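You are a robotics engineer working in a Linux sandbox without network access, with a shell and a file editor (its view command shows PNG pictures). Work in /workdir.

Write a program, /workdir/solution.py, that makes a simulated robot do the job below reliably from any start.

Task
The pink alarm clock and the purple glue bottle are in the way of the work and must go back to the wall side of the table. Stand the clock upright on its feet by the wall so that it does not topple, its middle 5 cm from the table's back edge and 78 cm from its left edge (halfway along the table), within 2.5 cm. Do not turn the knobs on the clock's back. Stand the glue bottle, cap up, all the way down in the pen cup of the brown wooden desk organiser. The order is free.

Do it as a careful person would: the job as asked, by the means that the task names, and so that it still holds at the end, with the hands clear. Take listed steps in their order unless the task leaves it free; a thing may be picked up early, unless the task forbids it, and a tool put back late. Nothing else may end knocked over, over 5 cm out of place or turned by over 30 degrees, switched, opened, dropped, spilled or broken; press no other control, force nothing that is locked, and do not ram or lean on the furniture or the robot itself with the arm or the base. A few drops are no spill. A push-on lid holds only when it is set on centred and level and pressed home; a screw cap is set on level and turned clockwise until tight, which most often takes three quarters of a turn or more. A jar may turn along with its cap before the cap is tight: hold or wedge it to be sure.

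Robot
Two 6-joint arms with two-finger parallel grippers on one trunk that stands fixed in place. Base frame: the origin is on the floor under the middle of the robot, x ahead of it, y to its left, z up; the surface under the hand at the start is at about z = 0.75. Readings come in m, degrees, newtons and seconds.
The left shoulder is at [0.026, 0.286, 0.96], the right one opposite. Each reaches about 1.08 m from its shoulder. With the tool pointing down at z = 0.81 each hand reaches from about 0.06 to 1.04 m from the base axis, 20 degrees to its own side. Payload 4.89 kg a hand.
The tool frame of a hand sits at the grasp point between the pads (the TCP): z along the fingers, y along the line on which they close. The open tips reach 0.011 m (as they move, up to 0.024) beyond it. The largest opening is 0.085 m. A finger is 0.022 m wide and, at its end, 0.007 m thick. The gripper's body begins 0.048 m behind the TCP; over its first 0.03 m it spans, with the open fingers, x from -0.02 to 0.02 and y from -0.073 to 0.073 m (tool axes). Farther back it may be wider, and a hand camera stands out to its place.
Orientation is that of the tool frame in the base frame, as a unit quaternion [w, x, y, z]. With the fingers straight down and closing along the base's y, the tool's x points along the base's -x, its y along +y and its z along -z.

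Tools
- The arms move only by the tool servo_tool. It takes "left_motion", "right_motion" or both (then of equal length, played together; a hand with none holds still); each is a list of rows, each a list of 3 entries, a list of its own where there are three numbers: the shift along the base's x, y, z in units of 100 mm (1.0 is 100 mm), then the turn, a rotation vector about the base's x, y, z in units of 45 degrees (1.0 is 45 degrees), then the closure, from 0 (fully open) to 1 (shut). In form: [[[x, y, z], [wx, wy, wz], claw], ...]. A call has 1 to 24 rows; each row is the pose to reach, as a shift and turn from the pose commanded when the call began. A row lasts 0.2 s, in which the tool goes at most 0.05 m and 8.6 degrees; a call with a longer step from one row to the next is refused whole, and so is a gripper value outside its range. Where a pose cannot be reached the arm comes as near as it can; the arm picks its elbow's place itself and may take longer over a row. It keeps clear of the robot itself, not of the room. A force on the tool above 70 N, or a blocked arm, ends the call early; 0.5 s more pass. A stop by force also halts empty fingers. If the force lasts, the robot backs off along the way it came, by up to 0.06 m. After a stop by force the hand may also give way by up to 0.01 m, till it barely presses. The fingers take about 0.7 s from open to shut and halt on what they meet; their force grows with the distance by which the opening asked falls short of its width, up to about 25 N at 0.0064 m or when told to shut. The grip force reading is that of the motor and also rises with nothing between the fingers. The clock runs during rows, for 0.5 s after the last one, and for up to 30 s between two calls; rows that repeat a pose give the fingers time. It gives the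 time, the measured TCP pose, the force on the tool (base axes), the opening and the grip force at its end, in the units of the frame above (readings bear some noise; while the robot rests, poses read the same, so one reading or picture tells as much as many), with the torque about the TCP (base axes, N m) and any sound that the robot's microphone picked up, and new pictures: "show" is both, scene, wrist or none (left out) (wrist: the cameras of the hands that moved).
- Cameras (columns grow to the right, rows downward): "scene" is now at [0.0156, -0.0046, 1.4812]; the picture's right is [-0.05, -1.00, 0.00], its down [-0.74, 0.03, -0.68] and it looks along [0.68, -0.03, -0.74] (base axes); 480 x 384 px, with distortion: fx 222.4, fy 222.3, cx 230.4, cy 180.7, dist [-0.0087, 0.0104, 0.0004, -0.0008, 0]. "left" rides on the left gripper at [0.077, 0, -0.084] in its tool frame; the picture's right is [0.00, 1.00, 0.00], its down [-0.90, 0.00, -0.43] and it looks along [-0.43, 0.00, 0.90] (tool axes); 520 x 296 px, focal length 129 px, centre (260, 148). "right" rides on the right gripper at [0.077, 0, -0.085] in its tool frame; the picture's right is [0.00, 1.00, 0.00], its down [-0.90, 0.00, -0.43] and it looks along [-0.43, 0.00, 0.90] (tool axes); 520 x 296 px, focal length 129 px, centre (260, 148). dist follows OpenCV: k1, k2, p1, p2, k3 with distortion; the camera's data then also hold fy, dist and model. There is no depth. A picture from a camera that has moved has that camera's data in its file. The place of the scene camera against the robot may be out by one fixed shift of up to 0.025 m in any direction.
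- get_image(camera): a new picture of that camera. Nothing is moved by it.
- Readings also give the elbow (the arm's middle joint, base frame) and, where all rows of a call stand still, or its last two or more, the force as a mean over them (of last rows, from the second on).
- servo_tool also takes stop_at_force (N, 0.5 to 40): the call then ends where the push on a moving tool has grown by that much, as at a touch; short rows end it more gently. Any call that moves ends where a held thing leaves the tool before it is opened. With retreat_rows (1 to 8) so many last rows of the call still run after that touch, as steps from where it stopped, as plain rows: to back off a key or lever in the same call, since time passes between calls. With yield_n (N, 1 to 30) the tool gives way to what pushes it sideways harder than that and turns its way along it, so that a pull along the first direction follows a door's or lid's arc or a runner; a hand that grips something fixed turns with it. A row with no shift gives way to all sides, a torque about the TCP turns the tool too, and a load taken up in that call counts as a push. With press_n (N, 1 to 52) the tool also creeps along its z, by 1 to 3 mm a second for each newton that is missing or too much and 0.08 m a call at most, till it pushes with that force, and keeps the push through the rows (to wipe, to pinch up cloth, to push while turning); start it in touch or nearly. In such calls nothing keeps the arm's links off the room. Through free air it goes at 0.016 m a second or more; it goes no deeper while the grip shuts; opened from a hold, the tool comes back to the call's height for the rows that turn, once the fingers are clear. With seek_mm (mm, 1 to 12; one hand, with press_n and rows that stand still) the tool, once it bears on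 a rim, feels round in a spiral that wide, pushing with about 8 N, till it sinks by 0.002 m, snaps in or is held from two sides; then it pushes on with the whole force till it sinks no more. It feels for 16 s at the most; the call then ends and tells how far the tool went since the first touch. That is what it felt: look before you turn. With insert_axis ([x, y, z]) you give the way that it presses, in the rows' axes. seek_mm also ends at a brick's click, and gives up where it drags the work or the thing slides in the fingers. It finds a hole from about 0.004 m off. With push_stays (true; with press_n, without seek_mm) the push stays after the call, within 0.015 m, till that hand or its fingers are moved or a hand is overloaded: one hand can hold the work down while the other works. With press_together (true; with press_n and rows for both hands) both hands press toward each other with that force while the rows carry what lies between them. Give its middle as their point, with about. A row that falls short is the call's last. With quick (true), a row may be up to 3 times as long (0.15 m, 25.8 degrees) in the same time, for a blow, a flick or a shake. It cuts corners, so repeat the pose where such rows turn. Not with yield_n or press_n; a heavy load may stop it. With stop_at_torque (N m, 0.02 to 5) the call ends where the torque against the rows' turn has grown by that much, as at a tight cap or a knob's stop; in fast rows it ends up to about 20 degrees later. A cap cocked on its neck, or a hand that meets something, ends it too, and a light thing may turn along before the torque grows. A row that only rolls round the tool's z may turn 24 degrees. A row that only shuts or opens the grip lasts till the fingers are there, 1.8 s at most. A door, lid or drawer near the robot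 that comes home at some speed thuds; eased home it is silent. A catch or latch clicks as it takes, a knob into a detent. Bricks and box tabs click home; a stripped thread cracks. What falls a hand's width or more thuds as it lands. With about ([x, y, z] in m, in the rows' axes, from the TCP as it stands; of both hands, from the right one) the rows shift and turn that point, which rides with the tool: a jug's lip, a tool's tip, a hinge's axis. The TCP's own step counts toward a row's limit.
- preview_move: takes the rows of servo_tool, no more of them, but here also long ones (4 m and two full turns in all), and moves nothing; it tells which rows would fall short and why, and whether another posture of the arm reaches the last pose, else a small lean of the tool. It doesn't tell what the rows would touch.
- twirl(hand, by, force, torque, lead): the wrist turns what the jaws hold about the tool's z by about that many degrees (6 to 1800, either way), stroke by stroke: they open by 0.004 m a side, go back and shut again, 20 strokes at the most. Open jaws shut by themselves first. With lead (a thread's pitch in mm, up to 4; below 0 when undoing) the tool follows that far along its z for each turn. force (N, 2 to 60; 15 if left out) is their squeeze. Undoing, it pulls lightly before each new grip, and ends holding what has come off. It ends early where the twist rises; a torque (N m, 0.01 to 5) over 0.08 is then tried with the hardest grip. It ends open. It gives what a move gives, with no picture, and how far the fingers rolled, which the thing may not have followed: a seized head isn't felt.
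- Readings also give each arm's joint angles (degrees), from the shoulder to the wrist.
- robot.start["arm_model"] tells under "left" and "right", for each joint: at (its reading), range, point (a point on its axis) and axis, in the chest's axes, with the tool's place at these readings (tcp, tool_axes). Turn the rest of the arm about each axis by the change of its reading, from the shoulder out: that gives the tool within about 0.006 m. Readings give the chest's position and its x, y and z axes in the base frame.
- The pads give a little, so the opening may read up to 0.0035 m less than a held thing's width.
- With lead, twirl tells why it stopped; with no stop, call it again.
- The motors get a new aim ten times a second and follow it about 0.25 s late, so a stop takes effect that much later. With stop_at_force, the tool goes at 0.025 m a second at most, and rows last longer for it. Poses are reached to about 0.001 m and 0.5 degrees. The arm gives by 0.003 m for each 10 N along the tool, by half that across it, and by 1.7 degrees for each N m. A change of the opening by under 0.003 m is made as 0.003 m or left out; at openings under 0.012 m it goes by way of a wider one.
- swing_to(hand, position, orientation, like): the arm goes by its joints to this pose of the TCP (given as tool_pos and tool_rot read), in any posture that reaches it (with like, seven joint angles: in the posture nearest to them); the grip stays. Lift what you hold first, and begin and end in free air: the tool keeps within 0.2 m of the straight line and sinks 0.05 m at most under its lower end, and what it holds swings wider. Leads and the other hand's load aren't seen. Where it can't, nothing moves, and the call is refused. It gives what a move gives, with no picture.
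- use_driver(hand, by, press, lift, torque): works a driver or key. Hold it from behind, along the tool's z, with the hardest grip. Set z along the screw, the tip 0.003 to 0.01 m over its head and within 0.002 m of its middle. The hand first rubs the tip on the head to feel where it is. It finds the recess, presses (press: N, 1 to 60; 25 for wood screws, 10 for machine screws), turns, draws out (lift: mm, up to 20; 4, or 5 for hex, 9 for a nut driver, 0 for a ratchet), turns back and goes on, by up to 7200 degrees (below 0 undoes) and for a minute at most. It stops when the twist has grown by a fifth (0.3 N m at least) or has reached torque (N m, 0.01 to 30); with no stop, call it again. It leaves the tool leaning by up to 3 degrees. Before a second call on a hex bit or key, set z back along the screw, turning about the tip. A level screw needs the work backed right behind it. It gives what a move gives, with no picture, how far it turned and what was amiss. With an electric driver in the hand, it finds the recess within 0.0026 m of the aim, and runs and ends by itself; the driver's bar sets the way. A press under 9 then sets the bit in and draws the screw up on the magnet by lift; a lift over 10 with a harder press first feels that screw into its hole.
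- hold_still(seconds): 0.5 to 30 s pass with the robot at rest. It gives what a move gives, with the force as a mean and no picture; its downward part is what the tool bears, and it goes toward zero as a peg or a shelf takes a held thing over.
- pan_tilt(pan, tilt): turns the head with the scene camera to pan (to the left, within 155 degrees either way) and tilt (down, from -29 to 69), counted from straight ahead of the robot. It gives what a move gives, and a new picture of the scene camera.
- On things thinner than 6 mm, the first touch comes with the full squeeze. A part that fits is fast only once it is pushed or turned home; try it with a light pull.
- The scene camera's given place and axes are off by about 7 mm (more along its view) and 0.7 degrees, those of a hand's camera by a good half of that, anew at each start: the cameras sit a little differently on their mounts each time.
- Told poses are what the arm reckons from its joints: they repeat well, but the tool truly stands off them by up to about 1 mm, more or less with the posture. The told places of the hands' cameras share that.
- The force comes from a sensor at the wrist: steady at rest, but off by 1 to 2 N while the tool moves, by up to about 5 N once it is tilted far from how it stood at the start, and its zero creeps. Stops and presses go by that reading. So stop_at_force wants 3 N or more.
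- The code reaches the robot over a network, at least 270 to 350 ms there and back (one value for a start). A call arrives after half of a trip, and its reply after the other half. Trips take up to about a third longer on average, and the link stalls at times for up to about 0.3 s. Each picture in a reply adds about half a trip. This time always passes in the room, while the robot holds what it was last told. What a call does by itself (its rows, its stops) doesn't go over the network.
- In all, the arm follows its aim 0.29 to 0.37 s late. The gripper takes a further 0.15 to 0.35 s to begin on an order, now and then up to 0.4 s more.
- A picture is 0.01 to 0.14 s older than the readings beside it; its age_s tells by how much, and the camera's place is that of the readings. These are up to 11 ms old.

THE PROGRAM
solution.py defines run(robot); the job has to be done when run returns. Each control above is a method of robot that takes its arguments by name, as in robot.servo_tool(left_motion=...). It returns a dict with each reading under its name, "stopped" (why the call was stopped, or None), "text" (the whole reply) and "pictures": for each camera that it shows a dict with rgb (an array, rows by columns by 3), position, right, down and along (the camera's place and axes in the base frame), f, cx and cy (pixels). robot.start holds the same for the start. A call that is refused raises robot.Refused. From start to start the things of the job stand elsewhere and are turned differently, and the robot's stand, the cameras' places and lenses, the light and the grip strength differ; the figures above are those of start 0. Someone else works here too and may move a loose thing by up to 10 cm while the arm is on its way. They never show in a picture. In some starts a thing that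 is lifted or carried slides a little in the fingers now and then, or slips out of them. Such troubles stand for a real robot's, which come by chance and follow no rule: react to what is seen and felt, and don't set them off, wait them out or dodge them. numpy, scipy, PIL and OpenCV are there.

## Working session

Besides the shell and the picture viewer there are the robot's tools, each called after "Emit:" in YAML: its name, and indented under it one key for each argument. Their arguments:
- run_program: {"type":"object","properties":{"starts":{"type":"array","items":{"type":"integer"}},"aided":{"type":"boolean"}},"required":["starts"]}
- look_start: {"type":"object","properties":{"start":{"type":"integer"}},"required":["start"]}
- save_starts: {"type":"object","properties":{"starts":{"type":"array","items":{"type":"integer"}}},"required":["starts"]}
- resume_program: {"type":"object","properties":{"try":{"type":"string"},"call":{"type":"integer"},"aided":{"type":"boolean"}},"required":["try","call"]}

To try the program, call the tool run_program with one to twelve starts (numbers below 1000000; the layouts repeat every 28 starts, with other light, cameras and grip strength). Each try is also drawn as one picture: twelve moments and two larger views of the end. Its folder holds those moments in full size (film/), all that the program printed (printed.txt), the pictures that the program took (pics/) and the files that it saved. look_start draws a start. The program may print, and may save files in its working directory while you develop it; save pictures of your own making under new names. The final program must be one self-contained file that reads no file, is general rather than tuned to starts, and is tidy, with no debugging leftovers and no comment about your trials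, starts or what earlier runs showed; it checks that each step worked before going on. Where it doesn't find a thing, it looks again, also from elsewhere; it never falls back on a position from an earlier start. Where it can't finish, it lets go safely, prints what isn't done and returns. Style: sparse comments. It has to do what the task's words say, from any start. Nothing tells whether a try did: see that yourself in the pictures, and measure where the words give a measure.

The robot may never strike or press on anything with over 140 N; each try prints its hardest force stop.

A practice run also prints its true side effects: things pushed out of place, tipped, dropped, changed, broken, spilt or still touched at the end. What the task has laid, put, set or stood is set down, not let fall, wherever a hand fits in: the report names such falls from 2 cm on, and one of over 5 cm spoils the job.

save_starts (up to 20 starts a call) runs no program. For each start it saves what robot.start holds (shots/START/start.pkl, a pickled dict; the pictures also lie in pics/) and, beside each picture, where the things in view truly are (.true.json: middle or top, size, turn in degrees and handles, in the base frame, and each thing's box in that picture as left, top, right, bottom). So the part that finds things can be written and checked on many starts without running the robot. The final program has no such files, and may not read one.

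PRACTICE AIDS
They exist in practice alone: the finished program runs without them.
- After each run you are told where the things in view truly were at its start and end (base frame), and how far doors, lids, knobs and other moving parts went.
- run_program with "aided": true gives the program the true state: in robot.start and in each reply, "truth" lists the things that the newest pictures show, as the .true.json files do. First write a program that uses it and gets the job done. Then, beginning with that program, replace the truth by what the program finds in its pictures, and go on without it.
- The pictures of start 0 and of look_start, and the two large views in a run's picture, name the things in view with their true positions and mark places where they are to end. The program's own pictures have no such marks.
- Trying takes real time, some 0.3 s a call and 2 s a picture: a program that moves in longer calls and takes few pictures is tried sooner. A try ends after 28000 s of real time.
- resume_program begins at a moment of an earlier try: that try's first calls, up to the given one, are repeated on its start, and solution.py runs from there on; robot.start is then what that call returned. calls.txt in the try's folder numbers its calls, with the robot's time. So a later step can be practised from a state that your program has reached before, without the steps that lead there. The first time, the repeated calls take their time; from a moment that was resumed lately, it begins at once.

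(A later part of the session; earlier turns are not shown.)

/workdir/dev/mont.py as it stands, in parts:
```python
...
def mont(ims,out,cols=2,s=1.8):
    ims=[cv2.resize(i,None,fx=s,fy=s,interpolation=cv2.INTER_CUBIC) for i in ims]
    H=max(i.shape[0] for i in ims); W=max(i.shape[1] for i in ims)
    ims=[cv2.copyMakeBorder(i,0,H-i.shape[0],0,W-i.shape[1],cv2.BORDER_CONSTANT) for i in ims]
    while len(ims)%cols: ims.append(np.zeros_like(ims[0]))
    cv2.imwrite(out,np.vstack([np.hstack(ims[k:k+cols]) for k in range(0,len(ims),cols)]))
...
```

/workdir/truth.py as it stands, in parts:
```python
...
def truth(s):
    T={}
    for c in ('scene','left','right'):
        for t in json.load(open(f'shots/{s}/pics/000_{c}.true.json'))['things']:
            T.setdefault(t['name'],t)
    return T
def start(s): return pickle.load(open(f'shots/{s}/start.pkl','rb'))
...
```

```bash
cd /workdir; cat > dev/short.py <<'E'
import sys,re
for f in sys.argv[2:]:
    print(f); last={}; out=[]
    for l in open(f):
        l=l.strip()
        if l.startswith(('alarm','glue','organ')):
            k=l[:5]
            if k in last and last[k]!=l and k[:4] in sys.argv[1]: out[-1]+=' | '+re.sub('[a-z]+ ','',l)
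            last[k]=l
        else:
            l=re.sub(r'\[[-0-9., ]*, 0.0, [-0-9.]*, [-0-9.]*, [-0-9.]*, [-0-9.]*\]','',l); l=re.sub(r'err \[.*?\] rot \S+','',l).replace('None','').replace('move ','')
            out.append(re.sub(r'\s+',' ',l)[:170])
    a=0 if 'glue' in sys.argv[1] else 20; b=10 if 'alar' not in sys.argv[1] else 28
    print('\n'.join(out[a+3:b]))
E
python3 dev/short.py glue runs/007_start{3,5,6,8}/notes.txt; python3 dev/short.py alar runs/007_start{5,8}/notes.txt; grep -i -h "sound\|thud\|heard" runs/007_start*/calls.txt | head -5; sed -n 8,14p runs/007_start3/calls.txt | cut -c1-200
```

```text
runs/007_start3/notes.txt
right [0.381 0.11 0.915] [0.7, 1.2, 0.1]
right [0.381 0.11 0.915] [0.7, 1.5, 0.2]
right [0.418 0.133 0.872] [1.0, 1.2, 0.7]
grip right 1.0 0.0301 37.5 [0.7, 1.8, 0.7] | [0.423, 0.136, 0.819] 127.0 0
right [0.418 0.133 1.042] stopped in row 6 (right hand): the held thing left the tool; the commanded pose is now the measured one [1.1, 1.6, -0.1] | [0.424, 0.137, 0.818] 127.0 0
right [ 0.9 -0.179 1.04 ] [0.2, 0.7, -0.2]
right [ 0.96 -0.179 1.02 ] [-0.2, 1.2, 0.0]
runs/007_start5/notes.txt
right [ 0.229 -0.091 0.915] [-0.9, 1.3, 1.3]
right [ 0.229 -0.091 0.915] [-1.0, 1.2, 1.1]
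right [ 0.265 -0.066 0.872] [-0.8, 1.4, 0.9]
grip right 1.0 0.0 25.8 [-0.8, 1.5, 0.9]
right [ 0.265 -0.066 1.042] [-0.9, 1.4, 0.1]
right [ 0.9 -0.129 1.04 ] [-2.5, 0.9, 1.0]
right [ 0.96 -0.129 1.02 ] [-2.0, 0.4, 1.1]
runs/007_start6/notes.txt
right [0.242 0.179 0.915] [-0.2, -0.1, -1.5]
right [0.242 0.179 0.915] [-0.4, 0.5, -1.3]
right [0.272 0.211 0.872] [0.2, -0.1, -1.8]
grip right 1.0 0.0296 25.5 [0.2, -0.3, -1.4] | [0.276, 0.215, 0.819] 32.0 0
right [0.272 0.211 1.042] [0.1, 1.4, -2.2] | [0.276, 0.216, 0.989] 32.0 0
right [ 0.9 -0.129 1.04 ] stopped in row 7 (right hand): the held thing left the tool; the commanded pose is now the measured one [0.7, 0.3, -1.5] | [0.417, 0.139, 0.818] 23.0 0
right [ 0.96 -0.129 1.02 ] [0.2, 0.4, -2.0]
runs/007_start8/notes.txt
right [0.276 0.076 0.915] [0.7, 0.4, 0.8]
right [0.276 0.076 0.915] [0.8, 0.2, 0.5]
right [0.31 0.103 0.872] [0.1, 0.0, 0.7]
grip right 1.0 0.0293 41.7 [-0.1, 0.0, 0.5] | [0.314, 0.107, 0.819] -147.0 0
right [0.31 0.103 1.042] stopped in row 5 (right hand): the held thing left the tool; the commanded pose is now the measured one [0.5, -0.5, -0.2] | [0.319, 0.108, 0.818] -143.0 0
right [ 0.9 -0.329 1.04 ] [0.2, 0.0, -0.7]
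right [ 0.96 -0.329 1.02 ] [0.0, 1.3, 0.3]
runs/007_start5/notes.txt
left [ 0.405 -0.091 0.853] [-0.8, 0.2, -0.1]
left [ 0.451 -0.091 0.814] [-0.2, 0.3, 0.0]
grip left 1.0 0.0813 30.8 [-0.2, 0.5, 0.1]
left [ 0.451 -0.091 0.934] stopped in row 5 (left hand): the held thing left the tool; the commanded pose is now the measured one [-0.7, 0.6, -0.7] | [0.544, -0.095, 0.783] -98.0 88
left [0.894 0.128 0.934] [-1.2, 0.7, -0.1]
runs/007_start8/notes.txt
right [ 0.405 -0.291 0.853] [0.9, 0.5, -0.5]
right [ 0.451 -0.291 0.814] [0.3, 0.0, -0.8]
grip right 1.0 0.0 33.7 [0.6, -0.1, -0.5]
right [ 0.451 -0.291 0.934] [0.4, -0.1, -0.7]
right [ 0.894 -0.072 0.934] [0.2, -0.3, 0.2]
8 12.5 s get_image
9 14.7 s servo_tool
10 15.0 s get_image
11 17.7 s servo_tool
12 18.1 s get_image
13 20.5 s servo_tool
14 20.9 s get_image
```

```bash
cd /workdir; ls; ls dev runs; cat dev/base.py; echo ------; cat dev/vis.py; echo ------; cat solution.py | sed -n '/def run/,$p'
```

```text
dev
pics
runs
shots
solution.py
start0
truth.py
dev:
ba.py
base.py
cal.pkl
fing.pkl
fing0.py
fing1.py
kin.py
m2.py
m3.py
meas.py
mont.py
short.py
t1.py
vis.py

runs:
003_start4
004_start4
005_start0
005_start1
005_start2
005_start3
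005_start4
005_start5
006_start4
007_start0
007_start1
007_start2
007_start3
007_start5
007_start6
007_start7
007_start8
import numpy as np, cv2, pickle
from scipy.spatial.transform import Rotation as Rot

DOWN = np.diag([-1.0, 1.0, -1.0])

def lean(pitch, yaw=0.0, roll=0.0):
    return (Rot.from_euler('z', yaw, degrees=True) * Rot.from_euler('y', -pitch, degrees=True)).as_matrix() @ DOWN @ Rot.from_euler('z', roll, degrees=True).as_matrix()

class Bot:
    def __init__(s, robot):
        s.r = robot; s.last = robot.start; s.claw = {'left': 0.0, 'right': 0.0}; s.log = []
    def pose(s, h):
        q = s.last[h + '_tool_rot']
        return np.array(s.last[h + '_tool_pos'], float), Rot.from_quat([*q[1:], q[0]]).as_matrix()
    def rows(s, h, p, R, step=0.04, turn=7.0):
        p0, R0 = s.pose(h)
        d = np.array(p) - p0; w = Rot.from_matrix(R @ R0.T).as_rotvec(degrees=True)
        n = int(max(1, np.ceil(np.linalg.norm(d) / step), np.ceil(np.linalg.norm(w) / turn)))
        return [[(d * k / n * 10).tolist(), (w * k / n / 45).tolist(), s.claw[h]] for k in range(1, n + 1)]
    def move(s, h, p, R=None, step=0.04, **kw):
        if R is None: R = s.pose(h)[1]
        while True:
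            rows = s.rows(h, p, R, step)
            s.last = s.r.servo_tool(**{h + '_motion': rows[:24]}, **kw)
            if len(rows) <= 24 or s.last['stopped']: break
        e = s.pose(h)[0] - p
        note('move', h, np.round(p, 3), 'err', np.round(e, 4), 'rot', np.round(Rot.from_matrix(s.pose(h)[1] @ R.T).magnitude() * 57.3, 1), s.last['stopped'], s.last[h + '_joint angles'], s.last[h + '_ft_force'])
    def grip(s, h, c):
        s.claw[h] = c
        s.last = s.r.servo_tool(**{h + '_motion': [[[0, 0, 0], [0, 0, 0], c]] * 3})
        note('grip', h, c, s.last[h + '_opening'], s.last[h + '_gripper_force'], s.last[h + '_ft_force'])
    def pic(s, c):
        r = s.r.get_image(camera=c)
        s.log.append((c, r['pictures'][c], {k: v for k, v in r.items() if k != 'pictures'}))
        pickle.dump(s.log, open('log.pkl', 'wb'))
        return r['pictures'][c]

def note(*a):
    with open('notes.txt', 'a') as f: print(*a, file=f)
------
import numpy as np, cv2
from scipy.ndimage import map_coordinates
from scipy.optimize import least_squares
from scipy.spatial.transform import Rotation as Rot

FINGER_EDGES = np.array([
    [9.95, -49.0, 8.76, 9.86, -42.6, 8.7], [10.18, -42.03, 9.29, -11.81, -42.3, 9.17],
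    [-11.51, -43.15, 8.98, -11.52, -43.11, -28.52], [11.88, -71.9, -58.14, 12.32, -73.97, -37.72],
    [10.08, -14.46, -48.71, 10.09, -6.74, -48.72], [10.14, -7.12, -48.93, 10.14, -0.12, -50.82],
    [6.99, -56.01, -28.17, 6.97, -55.78, -2.89]]).reshape(-1, 2, 3) / 1000
MOUNT = {'left': np.array([0.0769, 0.0, -0.0845]), 'right': np.array([0.0769, 0.0, -0.0859])}
MOUNT_AXES = np.array([[0, -0.9025, -0.4307], [1, 0, 0], [0, -0.4307, 0.9025]])

def unit(v):
    return v / np.linalg.norm(v, axis=-1, keepdims=True)

def sample(img, uv):
    return map_coordinates(img, [uv[..., 1], uv[..., 0]], order=1, mode='nearest')

class View:
    def __init__(self, pic, fix=None):
        self.rgb = pic['rgb']
        u, _, v = np.linalg.svd(np.array([pic['right'], pic['down'], pic['along']]).T)
        self.pos, self.axes = np.array(pic['position'], float), u @ v
        if fix is not None:
            self.pos = self.pos + self.axes @ fix[:3]
            self.axes = self.axes @ Rot.from_rotvec(fix[3:6]).as_matrix()
        self.f = pic['f']
        self.centre = np.array([pic['cx'], pic['cy']]) - 0.5
    def project(self, points):
        q = (points - self.pos) @ self.axes
        return q[..., :2] / np.maximum(q[..., 2:], 1e-3) * self.f + self.centre
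    def rays(self, uv):
        d = (np.asarray(uv, float) - self.centre) / self.f
        return np.concatenate([d, np.ones_like(d[..., :1])], -1) @ self.axes.T
    def on_level(self, uv, z):
        d = self.rays(uv)
        return self.pos + d * ((z - self.pos[2]) / np.minimum(d[..., 2:], -1e-3))

def calibrate(pic, hand):
    grey = np.log(cv2.GaussianBlur(pic['rgb'].astype(np.float32).mean(2), (0, 0), 0.8) + 20)
    lin = np.exp(grey)
    edges = np.concatenate([FINGER_EDGES, FINGER_EDGES[:, ::-1] * [1, -1, 1]])
    t = np.linspace(0.2, 0.8, 6)[:, None]
    points = (edges[:, :1] * (1 - t) + edges[:, 1:] * t).reshape(-1, 3)
    ahead = points + 1e-3 * np.repeat(edges[:, 1] - edges[:, 0], len(t), 0)
    mount = dict(pic, position=MOUNT[hand], right=MOUNT_AXES[:, 0], down=MOUNT_AXES[:, 1], along=MOUNT_AXES[:, 2])
    def outline(fix):
        view = View(mount, fix)
        uv = view.project(points)
        d = unit(view.project(ahead) - uv)
        return uv, np.c_[d[:, 1], -d[:, 0]]
    normal = outline(None)[1]
    g = np.arange(-14, 14.1, 1.0) / 1000
    shifts = np.stack(np.meshgrid(g, g, g), -1).reshape(-1, 1, 3)
    uv = View(mount).project(points - shifts @ MOUNT_AXES.T)
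    score = np.clip(sample(grey, uv + 2.5 * normal) - sample(grey, uv - 2.5 * normal), -0.2, 0.5).mean(1)
    fix = np.r_[shifts[score.argmax(), 0], 0, 0, 0, 0]
    for reach in (4, 3, 2):
        uv, normal = outline(fix)
        steps = np.arange(-reach, reach + 0.01, 0.25)
        prof = sample(lin, uv[:, None] + normal[:, None] * (steps[:, None] + 0.75)) - sample(lin, uv[:, None] + normal[:, None] * (steps[:, None] - 0.75))
        w = np.clip(prof - 0.7 * prof.max(1, keepdims=True), 0, None) + 1e-9
        found = uv + normal * ((w * steps).sum(1) / w.sum(1))[:, None]
        ok = (prof.max(1) > 6) & (uv[:, 1] < 292)
        def miss(x):
            return np.r_[(((outline(x)[0] - found) * normal).sum(1) + x[6])[ok] / 0.2, x[3:6] / 0.006, x[6] / 0.2]
        fix = least_squares(miss, fix, loss='soft_l1', x_scale=[1e-3] * 6 + [0.1]).x
    return fix[:6], float((np.abs(miss(fix)[:-4]) < 2.5).sum() / len(points))
------
def run(robot):
    b = Bot(robot)
    T = {t['name']: t for t in robot.start['truth']}
    def look(c):
        b.pic(c)
        for t in b.log[-1][2]['truth']:
            if t['name'] in ('alarm clock', 'glue bottle', 'organiser pen cup'):
                T[t['name']] = t; note('   ', t['name'], t.get('centre', t.get('top')), t.get('yaw'), t.get('tilt'))
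    tx, ty, _ = T['work table']['centre']
    b.move('left', [0.55, 0.5, 1.1], lean(20))
    h = 'right'
    for k in range(3):
        p = np.array(T['glue bottle']['centre']); p[2] = 0.866
        yaw = np.degrees(np.arctan2(p[1] + .42, p[0] - .06)) - 25
        R = lean(45, yaw)
        if k == 0: b.move(h, p - 0.07 * R[:, 2] + [0, 0, 0.1], R)
        b.move(h, p - 0.07 * R[:, 2], R); look(h)
    b.move(h, p - 0.008 * R[:, 2], R, 0.015); look(h)
    b.grip(h, 1.0); look(h)
    b.move(h, p - 0.008 * R[:, 2] + [0, 0, 0.17], R, 0.03); look(h)
    c = np.array(T['organiser pen cup']['top']) + [0, 0.005, 0]
    R = lean(45); c = c - 0.008 * R[:, 2]
    b.move(h, [c[0] - 0.06, c[1], 1.04], R); look(h)
    b.move(h, [c[0], c[1], 1.02], R, 0.02); look(h)
    for z in (0.97, 0.94, 0.91, 0.89, 0.875, 0.862):
        b.move(h, [c[0], c[1], z + 0.005], R, 0.01, stop_at_force=5); look(h)
        if b.last['stopped']: break
    b.grip(h, 0.5); look(h)
    p = b.pose(h)[0]
    b.move(h, p - 0.07 * R[:, 2], R, 0.015); look(h)
    b.move(h, [0.6, -0.4, 1.1], lean(30)); b.grip(h, 0)
    h = 'left' if ty > 0 else 'right'
    R = lean(50)
    for k in range(3):
        p = np.array(T['alarm clock']['centre']) + [-0.009, 0, -0.007]
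        if k == 0: b.move(h, p - 0.07 * R[:, 2] + [0, 0, 0.12], R)
        b.move(h, p - 0.06 * R[:, 2], R); look(h)
    b.move(h, p, R, 0.01); look(h)
    b.grip(h, 1.0); look(h)
    b.move(h, p + [0, 0, 0.12], R, 0.03); look(h)
    g = np.array([tx + 0.3985 - 0.05 + 0.006 - 0.009, ty + 0.008, p[2]])
    b.move(h, g + [-0.05, 0, 0.12], R); look(h)
    b.move(h, g + [-0.0, 0, 0.10], R, 0.01, stop_at_force=5); look(h)
    for z in (0.06, 0.03, 0.01, -0.006):
        b.move(h, g + [0, 0, z], R, 0.01, stop_at_force=4); look(h)
        if b.last['stopped']: break
    b.grip(h, 0); look(h)
    b.move(h, b.pose(h)[0] - 0.07 * R[:, 2], R, 0.01); look(h)
    b.move(h, [0.6, 0.3 if h == 'left' else -0.3, 1.1], lean(30))
```

```bash
cd /workdir; cat dev/kin.py dev/meas.py dev/mont.py dev/short.py truth.py; cat runs/007_start5/notes.txt | cut -c1-330; cat runs/007_start5/calls.txt | head -70
```

```text
import numpy as np
from scipy.spatial.transform import Rotation as Rot
class Kin:
    def __init__(self, start, hand):
        m = start['arm_model'][hand]
        self.at = np.array(m['at']); self.range = np.array(m['range'])
        C = np.array(start['chest axes']).T; o = np.array(start['chest position'])
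        self.point = np.array(m['point']) @ C.T + o; self.axis = np.array(m['axis']) @ C.T
        self.tcp = C @ m['tcp'] + o; self.axes = C @ np.array(m['tool_axes']).T
    def fk(self, q):
        turns = Rot.from_rotvec(self.axis * np.radians(q - self.at)[:, None]).as_matrix()
        R, t, pts, axs = np.eye(3), np.zeros(3), [], []
        for k in range(7):
            pts.append(R @ self.point[k] + t); axs.append(R @ self.axis[k])
            t = t + R @ (self.point[k] - turns[k] @ self.point[k]); R = R @ turns[k]
        return R @ self.tcp + t, R @ self.axes, np.array(pts), np.array(axs)
    def ik(self, p, R, q):
        q = np.array(q, float)
        for _ in range(60):
            p0, R0, pts, axs = self.fk(q)
            e = np.r_[p - p0, 0.3 * Rot.from_matrix(R @ R0.T).as_rotvec()]
            if np.linalg.norm(e) < 3e-4: break
            J = np.c_[np.cross(axs, p0 - pts), 0.3 * axs].T
            d = np.degrees(J.T @ np.linalg.solve(J @ J.T + 1e-4 * np.eye(6), e))
            q = np.clip(q + d * min(1, 15 / np.abs(d).max()), self.range[:, 0], self.range[:, 1])
        return q, np.linalg.norm(e)
import sys; sys.path[:0]=['dev','.']
from vis import *; import pickle
from mont import mont
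def plane(view,o,ax,ay,W,H,res,grid=0.01,gam=0.8):
    o,ax,ay=map(np.array,(o,ax,ay))
    a=(np.arange(W)-W/2)*res;b=(np.arange(H)-H/2)*res
    P=o+a[None,:,None]*ax+b[:,None,None]*ay
    uv=view.project(P).astype(np.float32)
    im=cv2.remap(view.rgb,uv[...,0],uv[...,1],cv2.INTER_CUBIC)[:,:,::-1]
    im=((im/255.)**gam*255).astype(np.uint8).copy()
    if grid:
        for k in range(-60,61):
            for l in range(-60,61):
                cv2.circle(im,(int(round(W/2+k*grid/res)),int(round(H/2+l*grid/res))),3 if k==l==0 else 2 if k%5==0 and l%5==0 else 1,(0,255,0) if k and l else (255,255,0),-1)
    return im
if __name__=='__main__':
    L=pickle.load(open('runs/004_start4/log.pkl','rb'))
    L5=pickle.load(open('runs/005_start4/log.pkl','rb'))
    F={h:calibrate([l[1] for l in L5 if l[0]==h][10],h)[0] for h in('left','right')}
    print(F,calibrate(L[8][1],'right'))
    V=[View(l[1],F.get(l[0])) for l in L]
    mont([plane(V[5],[.434,-.091,.82],[0,-1,0],[0,0,-1],600,800,.0002),plane(V[5],[.456,-.091,.82],[0,-1,0],[0,0,-1],600,800,.0002),plane(V[6],[.46,-.125,.82],[-1,0,0],[0,0,-1],600,800,.0002),
      plane(V[1],[.46,-.091,.80],[0,-1,0],[-1,0,0],600,800,.0002),plane(V[1],[.46,-.091,.845],[0,-1,0],[-1,0,0],600,800,.0002),plane(V[2],[.48,-.091,.82],[0,1,0],[0,0,-1],600,800,.0002)],'/tmp/a.png',3,1)
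    mont([plane(V[12],[.95,.12,.75],[0,-1,0],[-1,0,0],900,600,.0003),plane(V[13],[.95,.12,.75],[0,-1,0],[-1,0,0],900,600,.0003),plane(V[12],[.99,.12,.85],[0,-1,0],[0,0,-1],900,600,.0004),plane(V[9],[.94,-.134,.80],[0,-1,0],[0,0,-1],900,600,.0003),plane(V[10],[.966,-.134,.82],[0,-1,0],[-1,0,0],900,600,.0003),plane(V[8],[.966,-.134,.82],[0,-1,0],[-1,0,0],900,600,.0003)],'/tmp/b.png',2,1)
import sys,cv2,numpy as np
def mont(ims,out,cols=2,s=1.8):
    ims=[cv2.resize(i,None,fx=s,fy=s,interpolation=cv2.INTER_CUBIC) for i in ims]
    H=max(i.shape[0] for i in ims); W=max(i.shape[1] for i in ims)
    ims=[cv2.copyMakeBorder(i,0,H-i.shape[0],0,W-i.shape[1],cv2.BORDER_CONSTANT) for i in ims]
    while len(ims)%cols: ims.append(np.zeros_like(ims[0]))
    cv2.imwrite(out,np.vstack([np.hstack(ims[k:k+cols]) for k in range(0,len(ims),cols)]))
if __name__=='__main__':
    mont([cv2.imread(f) for f in sys.argv[4:]],sys.argv[1],int(sys.argv[2]),float(sys.argv[3]))
import sys,re
for f in sys.argv[2:]:
    print(f); last={}; out=[]
    for l in open(f):
        l=l.strip()
        if l.startswith(('alarm','glue','organ')):
            k=l[:5]
            if k in last and last[k]!=l and k[:4] in sys.argv[1]: out[-1]+=' | '+re.sub('[a-z]+ ','',l)
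            last[k]=l
        else:
            l=re.sub(r'\[[-0-9., ]*, 0.0, [-0-9.]*, [-0-9.]*, [-0-9.]*, [-0-9.]*\]','',l); l=re.sub(r'err \[.*?\] rot \S+','',l).replace('None','').replace('move ','')
            out.append(re.sub(r'\s+',' ',l)[:170])
    a=0 if 'glue' in sys.argv[1] else 20; b=10 if 'alar' not in sys.argv[1] else 28
    print('\n'.join(out[a+3:b]))
import json,pickle,glob
def truth(s):
    T={}
    for c in ('scene','left','right'):
        for t in json.load(open(f'shots/{s}/pics/000_{c}.true.json'))['things']:
            T.setdefault(t['name'],t)
    return T
def start(s): return pickle.load(open(f'shots/{s}/start.pkl','rb'))
if __name__=='__main__':
  for s in range(18):
    T=truth(s); d=start(s)
    print(s, 'L',d['left_tool_pos'],'R',d['right_tool_pos'],d['head pan, tilt'], d['chest position'])
    for n in ('alarm clock','glue bottle','organiser pen cup','work table'):
        t=T.get(n)
        print('   ',n,{k:v for k,v in t.items() if k not in('name',)} if t else None)
move left [0.55 0.5  1.1 ] err [-0.0001  0.0005 -0.0004] rot 0.5 None [-30.2, -11.7, 0.0, 113.3, 118.8, 79.8, -28.8] [-0.5, -0.4, 0.7]
move right [ 0.229 -0.091  1.015] err [-0.0004 -0.0002 -0.0002] rot 0.2 None [48.2, -29.6, 0.0, 152.4, 167.0, 99.7, 9.8] [-0.9, 1.4, 0.8]
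move right [ 0.229 -0.091  0.915] err [-0.0002  0.0003  0.0378] rot 0.1 None [48.0, -15.7, 0.0, 158.9, 187.4, 99.5, 9.7] [-0.9, 1.3, 1.1]
    alarm clock [0.46, -0.091, 0.821] -90.0 0
    glue bottle [0.27, -0.063, 0.818] 150.0 0
    organiser pen cup [0.966, -0.134, 0.754] -90.0 None
move right [ 0.229 -0.091  0.915] err [-0.0001  0.0003  0.0377] rot 0.1 None [48.0, -15.7, 0.0, 158.9, 187.4, 99.4, 9.7] [-0.9, 1.3, 1.3]
    alarm clock [0.46, -0.091, 0.821] -90.0 0
    glue bottle [0.27, -0.063, 0.818] 150.0 0
    organiser pen cup [0.966, -0.134, 0.754] -90.0 None
move right [ 0.229 -0.091  0.915] err [-0.0001  0.0003  0.0377] rot 0.1 None [48.0, -15.7, 0.0, 158.9, 187.3, 99.4, 9.7] [-1.0, 1.2, 1.1]
    alarm clock [0.46, -0.091, 0.821] -90.0 0
    glue bottle [0.27, -0.063, 0.818] 150.0 0
    organiser pen cup [0.966, -0.134, 0.754] -90.0 None
move right [ 0.265 -0.066  0.872] err [-0.0349 -0.0248  0.0809] rot 0.1 None [47.8, -15.3, 0.0, 159.0, 187.8, 99.3, 9.6] [-0.8, 1.4, 0.9]
    alarm clock [0.46, -0.091, 0.821] -90.0 0
    glue bottle [0.27, -0.063, 0.818] 150.0 0
    organiser pen cup [0.966, -0.134, 0.754] -90.0 None
grip right 1.0 0.0 25.8 [-0.8, 1.5, 0.9]
    alarm clock [0.46, -0.091, 0.821] -90.0 0
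    glue bottle [0.27, -0.063, 0.818] 150.0 0
    organiser pen cup [0.966, -0.134, 0.754] -90.0 None
move right [ 0.265 -0.066  1.042] err [-0.0006 -0.0002 -0.0003] rot 0.2 None [45.6, -24.9, 0.0, 146.0, 165.4, 97.7, 8.0] [-0.9, 1.4, 0.1]
    alarm clock [0.46, -0.091, 0.821] -90.0 0
    glue bottle [0.27, -0.063, 0.818] 150.0 0
    organiser pen cup [0.966, -0.134, 0.754] -90.0 None
move right [ 0.9   -0.129  1.04 ] err [ 0.0001  0.     -0.001 ] rot 0.2 None [13.0, 41.2, 0.0, 69.8, 155.4, 99.2, 9.2] [-2.5, 0.9, 1.0]
    alarm clock [0.46, -0.091, 0.821] -90.0 0
    glue bottle [0.27, -0.063, 0.818] 150.0 0
    organiser pen cup [0.966, -0.134, 0.754] -90.0 None
move right [ 0.96  -0.129  1.02 ] err [-0.0001  0.0003  0.0005] rot 0.0 None [12.0, 50.1, 0.0, 56.4, 151.0, 98.6, 8.5] [-2.0, 0.4, 1.1]
    alarm clock [0.46, -0.091, 0.821] -90.0 0
    glue bottle [0.27, -0.063, 0.818] 150.0 0
    organiser pen cup [0.966, -0.134, 0.754] -90.0 None
move right [ 0.96  -0.129  0.975] err [0.0001 0.0003 0.0004] rot 0.3 None [12.0, 52.5, 0.0, 59.0, 156.1, 98.6, 8.5] [-1.7, 0.9, 1.6]
    alarm clock [0.46, -0.091, 0.821] -90.0 0
    glue bottle [0.27, -0.063, 0.818] 150.0 0
    organiser pen cup [0.966, -0.134, 0.754] -90.0 None
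move right [ 0.96  -0.129  0.945] err [ 0.0004 -0.0001 -0.0003] rot 0.5 None [11.9, 54.3, 0.0, 60.1, 158.5, 98.1, 8.0] [-1.7, 0.8, 1.6]
    alarm clock [0.46, -0.091, 0.821] -90.0 0
    glue bottle [0.27, -0.063, 0.818] 150.0 0
    organiser pen cup [0.966, -0.134, 0.754] -90.0 None
move right [ 0.96  -0.129  0.915] err [0.0001 0.0001 0.0003] rot 0.5 None [11.8, 56.2, 0.0, 60.9, 161.3, 98.1, 8.7] [-1.4, 0.5, 1.4]
    alarm clock [0.46, -0.091, 0.821] -90.0 0
    glue bottle [0.27, -0.063, 0.818] 150.0 0
    organiser pen cup [0.966, -0.134, 0.754] -90.0 None
move right [ 0.96  -0.129  0.895] err [ 0.0001 -0.0001 -0.0001] rot 0.3 None [12.0, 57.8, 0.0, 61.4, 163.9, 98.5, 8.4] [-1.7, 0.9, 1.2]
    alarm clock [0.46, -0.091, 0.821] -90.0 0
    glue bottle [0.27, -0.063, 0.818] 150.0 0
    organiser pen cup [0.966, -0.134, 0.754] -90.0 None
move right [ 0.96  -0.129  0.88 ] err [-0.0005 -0.0001 -0.0003] rot 0.3 None [11.9, 58.8, 0.0, 61.5, 164.6, 98.5, 8.5] [-1.8, 0.6, 1.0]
    alarm clock [0.46, -0.091, 0.821] -90.0 0
    glue bottle [0.27, -0.063, 0.818] 150.0 0
    organiser pen cup [0.966, -0.134, 0.754] -90.0 None
move right [ 0.96  -0.129  0.867] err [ 0.0002 -0.0001  0.    ] rot 0.3 None [11.9, 60.0, 0.0, 61.6, 166.3, 98.5, 8.4] [-1.8, 0.9, 1.6]
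    alarm clock [0.46, -0.091, 0.821] -90.0 0
    glue bottle [0.27, -0.063, 0.818] 150.0 0
    organiser pen cup [0.966, -0.134, 0.754] -90.0 None
grip right 0.5 0.0429 0.0 [-1.7, 0.8, 1.5]
    alarm clock [0.46, -0.091, 0.821] -90.0 0
    glue bottle [0.27, -0.063, 0.818] 150.0 0
    organiser pen cup [0.969, -0.139, 0.754] -92.0 None
move right [ 0.911 -0.129  0.916] err [-0.0005 -0.0001  0.    ] rot 0.1 None [12.8, 50.3, 0.0, 72.8, 167.4, 99.0, 9.0] [-1.8, 0.9, 1.0]
    alarm clock [0.46, -0.091, 0.821] -90.0 0
    glue bottle [0.27, -0.063, 0.818] 150.0 0
    organiser pen cup [0.969, -0.139, 0.754] -92.0 None
move right [ 0.6 -0.4  1.1] err [ 0.0002 -0.0003 -0.0006] rot 0.4 None [-16.1, -8.6, 0.0, 116.4, 136.9, 81.6, -14.2] [-1.2, 0.5, 0.7]
grip right 0 0.0853 0.0 [-1.1, 0.9, 0.5]
move left [ 0.397 -0.091  0.979] err [ 0.      0.0002 -0.0001] rot 0.5 None [59.0, 21.0, 0.0, 113.4, 165.5, 131.3, 47.0] [-0.9, 0.3, -0.6]
move left [ 0.405 -0.091  0.853] err [-0.0004  0.0002 -0.0003] rot 0.4 None [58.1, 36.3, 0.0, 116.3, 185.1, 130.3, 45.7] [-0.3, 1.2, -0.3]
    alarm clock [0.46, -0.091, 0.821] -90.0 0
    glue bottle [0.27, -0.063, 0.819] 150.0 0
    organiser pen cup [0.969, -0.139, 0.754] -92.0 None
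move left [ 0.405 -0.091  0.853] err [ 0.0006 -0.0006  0.0001] rot 0.2 None [58.1, 36.3, 0.0, 115.8, 184.0, 130.6, 46.1] [-0.6, 1.3, 0.0]
    alarm clock [0.46, -0.091, 0.821] -90.0 0
    glue bottle [0.27, -0.063, 0.818] 150.0 0
    organiser pen cup [0.969, -0.139, 0.754] -92.0 None
move left [ 0.405 -0.091  0.853] err [-0.0001  0.0004  0.0005] rot 0.2 None [58.2, 36.2, 0.0, 116.0, 184.2, 130.6, 46.1] [-0.8, 0.2, -0.1]
    alarm clock [0.46, -0.091, 0.821] -90.0 0
    glue bottle [0.27, -0.063, 0.818] 150.0 0
    organiser pen cup [0.969, -0.139, 0.754] -92.0 None
move left [ 0.451 -0.091  0.814] err [ 0.0004  0.0001 -0.0005] rot 0.5 None [54.0, 43.5, 0.0, 112.5, 191.5, 128.5, 41.5] [-0.2, 0.3, 0.0]
    alarm clock [0.46, -0.091, 0.821] -90.0 0
    glue bottle [0.27, -0.063, 0.818] 150.0 0
    organiser pen cup [0.969, -0.139, 0.754] -92.0 None
grip left 1.0 0.0813 30.8 [-0.2, 0.5, 0.1]
    alarm clock [0.46, -0.091, 0.821] -90.0 0
    glue bottle [0.27, -0.063, 0.818] 150.0 0
    organiser pen cup [0.969, -0.139, 0.754] -92.0 None
move left [ 0.451 -0.091  0.934] err [ 0.0004  0.     -0.01  ] rot 0.2 stopped in row 5 (left hand): the held thing left the tool; the commanded pose is now the measured one [54.0, 29.5, 0.0, 112.1, 176.5, 128.3, 41.3] [-0.7, 0.6, -0.7]
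    alarm clock [0.544, -0.095, 0.783] -98.0 88
    glue bottle [0.27, -0.063, 0.818] 150.0 0
    organiser pen cup [0.969, -0.139, 0.754] -92.0 None
move left [0.894 0.128 0.934] err [-0.0002  0.0001  0.0004] rot 0.3 None [13.4, 48.0, 0.0, 77.8, 174.8, 100.2, 8.5] [-1.2, 0.7, -0.1]
    alarm clock [0.544, -0.095, 0.783] -98.0 88
    glue bottle [0.27, -0.063, 0.818] 150.0 0
    organiser pen cup [0.969, -0.139, 0.754] -92.0 None
move left [0.944 0.128 0.914] err [-0.0002  0.0001 -0.0005] rot 0.4 None [12.4, 55.2, 0.0, 67.3, 172.2, 99.4, 8.1] [-1.1, 0.8, -0.1]
    alarm clock [0.544, -0.095, 0.783] -98.0 88
    glue bottle [0.27, -0.063, 0.818] 150.0 0
    organiser pen cup [0.969, -0.139, 0.754] -92.0 None
move left [0.944 0.128 0.874] err [0.0003 0.0001 0.    ] rot 0.3 None [12.4, 58.4, 0.0, 67.3, 174.9, 99.2, 8.2] [-0.3, 0.3, -0.1]
    alarm clock [0.544, -0.095, 0.783] -98.0 88
    glue bottle [0.27, -0.063, 0.818] 150.0 0
    organiser pen cup [0.969, -0.139, 0.754] -92.0 None
move left [0.944 0.128 0.844] err [0.0002 0.     0.0004] rot 0.3 None [12.5, 61.0, 0.0, 66.9, 177.1, 99.6, 8.0] [-0.5, 0.3, -0.3]
    alarm clock [0.544, -0.095, 0.783] -98.0 88
    glue bottle [0.27, -0.063, 0.818] 150.0 0
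    organiser pen cup [0.969, -0.139, 0.754] -92.0 None
move left [0.944 0.128 0.824] err [ 0.0003 -0.0002 -0.0002] rot 0.3 None [12.5, 62.9, 0.0, 66.5, 178.6, 99.6, 8.0] [0.3, 0.6, -0.2]
    alarm clock [0.544, -0.095, 0.783] -98.0 88
    glue bottle [0.27, -0.063, 0.818] 150.0 0
    organiser pen cup [0.969, -0.139, 0.754] -92.0 None
move left [0.944 0.128 0.808] err [-0.0005 -0.0001  0.0001] rot 0.5 None [12.5, 64.5, 0.0, 66.5, 180.8, 99.4, 8.2] [0.0, 1.2, -0.1]
    alarm clock [0.544, -0.095, 0.783] -98.0 88
    glue bottle [0.27, -0.063, 0.818] 150.0 0
    organiser pen cup [0.969, -0.139, 0.754] -92.0 None
grip left 0 0.0848 0.0 [-0.2, 1.3, 0.0]
    alarm clock [0.544, -0.095, 0.783] -98.0 88
    glue bottle [0.27, -0.063, 0.818] 150.0 0
    organiser pen cup [0.969, -0.139, 0.754] -92.0 None
move left [0.89  0.128 0.853] err [ 0.0002  0.0004 -0.0005] rot 0.5 None [13.6, 54.9, 0.0, 78.9, 183.0, 100.8, 8.9] [-0.1, 0.5, -0.8]
    alarm clock [0.544, -0.095, 0.783] -98.0 88
    glue bottle [0.27, -0.063, 0.818] 150.0 0
    organiser pen cup [0.969, -0.139, 0.754] -92.0 None
move left [0.6 0.3 1.1] err [-0.0007 -0.0001  0.0006] rot 0.4 None [-2.0, -6.1, 0.0, 114.4, 138.4, 88.8, -2.0] [-0.4, 0.0, 0.1]
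1 2.6 s servo_tool
2 6.2 s servo_tool
3 7.6 s servo_tool
4 7.9 s get_image
5 9.3 s servo_tool
6 9.6 s get_image
7 10.9 s servo_tool
8 11.2 s get_image
9 12.6 s servo_tool
10 12.9 s get_image
11 15.6 s servo_tool
12 15.9 s get_image
13 17.9 s servo_tool
14 18.2 s get_image
15 22.7 s servo_tool
16 23.0 s get_image
17 25.0 s servo_tool
18 25.3 s get_image
19 28.2 s servo_tool
20 28.6 s get_image
21 30.9 s servo_tool
22 31.2 s get_image
23 33.6 s servo_tool
24 33.9 s get_image
25 35.9 s servo_tool
26 36.2 s get_image
27 37.9 s servo_tool
28 38.2 s get_image
29 39.9 s servo_tool
30 40.2 s get_image
31 42.8 s servo_tool
32 43.1 s get_image
33 45.3 s servo_tool
34 45.6 s get_image
35 49.1 s servo_tool
36 51.3 s servo_tool
37 55.5 s servo_tool
38 57.3 s servo_tool
39 57.6 s get_image
40 58.9 s servo_tool
41 59.2 s get_image
42 60.6 s servo_tool
43 60.9 s get_image
44 63.4 s servo_tool
45 63.7 s get_image
46 65.9 s servo_tool
47 66.2 s get_image
48 68.1 s servo_tool
49 68.4 s get_image
50 72.2 s servo_tool
51 72.5 s get_image
52 75.8 s servo_tool
53 76.2 s get_image
54 78.9 s servo_tool
55 79.2 s get_image
56 81.6 s servo_tool
57 81.9 s get_image
58 83.8 s servo_tool
59 84.2 s get_image
60 85.9 s servo_tool
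61 86.3 s get_image
62 88.8 s servo_tool
63 89.2 s get_image
64 91.9 s servo_tool
65 92.2 s get_image
66 95.7 s servo_tool
```

```bash
cd /workdir; grep -v '^   ' runs/007_start8/notes.txt | cut -c1-230 | sed -n '1,8p;19,30p'; grep -n 'alarm' runs/007_start8/notes.txt | awk '{$1="";print}' | uniq -c; echo; for s in 3 6; do grep -n -A3 'left the tool' runs/007_start$s/notes.txt | cut -c1-250; done; python3 -c "
import truth
d=truth.start(0)
print(d['arm_model']['right']['range'], d['arm_model']['left']['range'])
print(d['text'][:3000])
"
```

```text
move left [0.55 0.5  1.1 ] err [0.0002 0.0001 0.0006] rot 0.3 None [-30.2, -11.8, 0.0, 113.4, 119.0, 79.8, -28.7] [0.5, 0.9, -0.6]
move right [0.276 0.076 1.015] err [-0.0009 -0.0006 -0.0001] rot 0.3 None [58.3, 1.8, 0.0, 131.2, 176.5, 103.4, 13.5] [0.1, -0.6, 0.1]
move right [0.276 0.076 0.915] err [ 0.0007  0.0007 -0.0004] rot 0.4 None [57.9, 16.6, 0.0, 136.2, 196.0, 102.7, 13.5] [0.1, 0.4, 1.2]
move right [0.276 0.076 0.915] err [ 0.0006 -0.0003  0.0009] rot 0.2 None [58.0, 16.5, 0.0, 136.3, 196.3, 103.1, 13.3] [0.7, 0.4, 0.8]
move right [0.276 0.076 0.915] err [-0.0009 -0.0001 -0.0004] rot 0.4 None [58.4, 16.8, 0.0, 136.2, 196.3, 103.7, 14.0] [0.8, 0.2, 0.5]
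move right [0.31  0.103 0.872] err [0.0008 0.0004 0.0005] rot 0.2 None [56.0, 27.2, 0.0, 131.3, 202.4, 101.7, 12.1] [0.1, 0.0, 0.7]
grip right 1.0 0.0293 41.7 [-0.1, 0.0, 0.5]
move right [0.31  0.103 1.042] err [-0.0001  0.0002 -0.0558] rot 0.2 stopped in row 5 (right hand): the held thing left the tool; the commanded pose is now the measured one [56.1, 10.1, 0.0, 127.9, 181.8, 101.7, 12.1] [0.5, -0.5, 
move right [ 0.6 -0.4  1.1] err [0.0008 0.0002 0.0003] rot 0.2 None [-15.9, -8.5, 0.0, 116.3, 136.9, 82.0, -13.8] [0.5, 0.3, -0.3]
grip right 0 0.0852 0.1 [0.7, 0.1, -1.2]
move right [ 0.397 -0.291  0.979] err [ 0.0187 -0.0108  0.0113] rot 1.8 None [-5.6, -27.7, 0.0, 159.0, 179.4, 85.7, -3.8] [1.1, 0.4, -0.5]
move right [ 0.405 -0.291  0.853] err [ 0.0116 -0.0109  0.1378] rot 1.8 None [-5.6, -27.8, 0.0, 158.9, 179.1, 85.7, -3.8] [0.9, 0.4, -0.6]
move right [ 0.405 -0.291  0.853] err [ 0.0116 -0.0109  0.1378] rot 1.8 None [-5.6, -27.8, 0.0, 158.9, 179.1, 85.7, -3.8] [0.9, 0.4, -0.7]
move right [ 0.405 -0.291  0.853] err [ 0.0116 -0.0109  0.1378] rot 1.8 None [-5.6, -27.8, 0.0, 158.9, 179.1, 85.7, -3.8] [0.9, 0.5, -0.5]
move right [ 0.451 -0.291  0.814] err [-0.0344 -0.011   0.1756] rot 1.8 None [-5.6, -27.5, 0.0, 159.0, 179.5, 85.6, -3.8] [0.3, 0.0, -0.8]
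grip right 1.0 0.0 33.7 [0.6, -0.1, -0.5]
move right [ 0.451 -0.291  0.934] err [-0.0343 -0.011   0.0557] rot 1.8 None [-5.6, -27.5, 0.0, 159.0, 179.5, 85.6, -3.8] [0.4, -0.1, -0.7]
move right [ 0.894 -0.072  0.934] err [-0.0002  0.0002  0.0001] rot 0.5 None [17.7, 50.7, 0.0, 72.1, 171.1, 103.3, 11.7] [0.2, -0.3, 0.2]
move right [ 0.944 -0.072  0.914] err [ 0.0002 -0.0003  0.0001] rot 0.2 None [16.5, 58.1, 0.0, 61.1, 168.2, 102.5, 10.8] [0.4, 0.1, -0.1]
move right [ 0.944 -0.072  0.874] err [ 0.0001 -0.0002 -0.0001] rot 0.4 None [16.5, 61.3, 0.0, 61.3, 171.7, 102.5, 10.8] [0.5, 0.7, -0.1]
     30  alarm clock [0.46, -0.291, 0.821] -90.0 0

23:move right [0.418 0.133 1.042] err [ 0.0003 -0.      0.0007] rot 0.1 stopped in row 6 (right hand): the held thing left the tool; the commanded pose is now the measured one [50.0, 13.6, 0.0, 112.0, 169.3, 102.7, 12.9] [1.1, 1.6, -0.1]
24-    alarm clock [0.46, -0.141, 0.821] -90.0 0
25-    glue bottle [0.424, 0.137, 0.818] 127.0 0
26-    organiser pen cup [0.966, -0.184, 0.754] -90.0 None
27:move right [ 0.9   -0.129  1.04 ] err [-0.417   0.2257  0.0012] rot 30.7 stopped in row 7 (right hand): the held thing left the tool; the commanded pose is now the measured one [41.8, 14.0, 0.0, 111.8, 170.3, 97.4, 8.2] [0.7, 0.3, -1.5]
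28-    alarm clock [0.46, -0.091, 0.821] -90.0 0
29-    glue bottle [0.417, 0.139, 0.818] 23.0 0
30-    organiser pen cup [0.966, -0.134, 0.754] -90.0 None
[[-170.0, 170.0], [-95.0, 112.0], [0.0, 0.0], [2.0, 164.0], [-66.0, 273.0], [-170.0, 170.0], [-175.0, 175.0]] [[-170.0, 170.0], [-95.0, 112.0], [0.0, 0.0], [2.0, 164.0], [-66.0, 273.0], [-170.0, 170.0], [-175.0, 175.0]]
time_s: 0.0
left_tool_pos: [0.6751, 0.1225, 0.9843]
left_tool_rot: [-0.001, 0.0, 1.0, 0.0]
left_ft_force: [0.0, 0.0, 0.0]
left_moment: [0.0, 0.0, 0.0]
left_opening: 0.0853
left_gripper_force: 0.0
left_joint angles: [14.5, 27.2, 0.0, 79.3, 106.5, 90.0, 14.5]
left_elbow: [0.247, 0.364, 1.3381]
right_tool_pos: [0.6585, -0.3736, 1.0657]
right_tool_rot: [0.0, 0.0, 1.0, -0.001]
right_ft_force: [0.0, 0.0, 0.0]
right_moment: [0.0, 0.0, 0.0]
right_opening: 0.0853
right_gripper_force: 0.0
right_joint angles: [-8.4, 13.4, 0.0, 86.2, 99.7, 90.1, -8.4]
right_elbow: [0.159, -0.4279, 1.373]
chest position: [-0.0, -0.0001, 0.96]
chest axes: [[1.0, -0.0002, 0.0], [0.0002, 1.0, 0.0], [0.0, 0.0, 1.0]]
head pan, tilt: [-2.6, 47.4]
```

```bash
cd /workdir; python3 - <<'E'
import pickle,sys
sys.path[:0]=['dev','.']
from mont import mont
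L=pickle.load(open('runs/007_start8/log.pkl','rb'))
print(len(L))
ims=[l[1]['rgb'][:,:,::-1] for l in L]
import numpy as np
n=len(L)
for i,l in enumerate(L): print(i,l[0],np.round(l[1]['position'],3))
mont([np.ascontiguousarray(ims[i]) for i in (16,18,19,20,21,22)],'/tmp/a.png',2,1.6)
E
```

```text
30
0 right [0.188 0.004 0.923]
1 right [0.188 0.003 0.923]
2 right [0.186 0.004 0.922]
3 right [0.222 0.031 0.878]
4 right [0.222 0.031 0.878]
5 right [0.221 0.031 0.992]
6 right [ 0.786 -0.33   1.047]
7 right [ 0.846 -0.328  1.026]
8 right [ 0.846 -0.328  0.982]
9 right [ 0.847 -0.33   0.952]
10 right [ 0.846 -0.33   0.922]
11 right [ 0.846 -0.328  0.901]
12 right [ 0.846 -0.328  0.888]
13 right [ 0.846 -0.33   0.873]
14 right [ 0.846 -0.33   0.873]
15 right [ 0.797 -0.329  0.923]
16 right [ 0.302 -0.303  0.991]
17 right [ 0.302 -0.303  0.991]
18 right [ 0.302 -0.303  0.991]
19 right [ 0.302 -0.302  0.99 ]
20 right [ 0.302 -0.302  0.99 ]
21 right [ 0.302 -0.302  0.99 ]
22 right [ 0.78  -0.073  0.931]
23 right [ 0.83  -0.073  0.91 ]
24 right [ 0.83  -0.073  0.87 ]
25 right [ 0.83  -0.071  0.841]
26 right [ 0.83  -0.072  0.821]
27 right [ 0.83  -0.072  0.804]
28 right [ 0.83  -0.072  0.804]
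29 right [ 0.777 -0.072  0.85 ]
```

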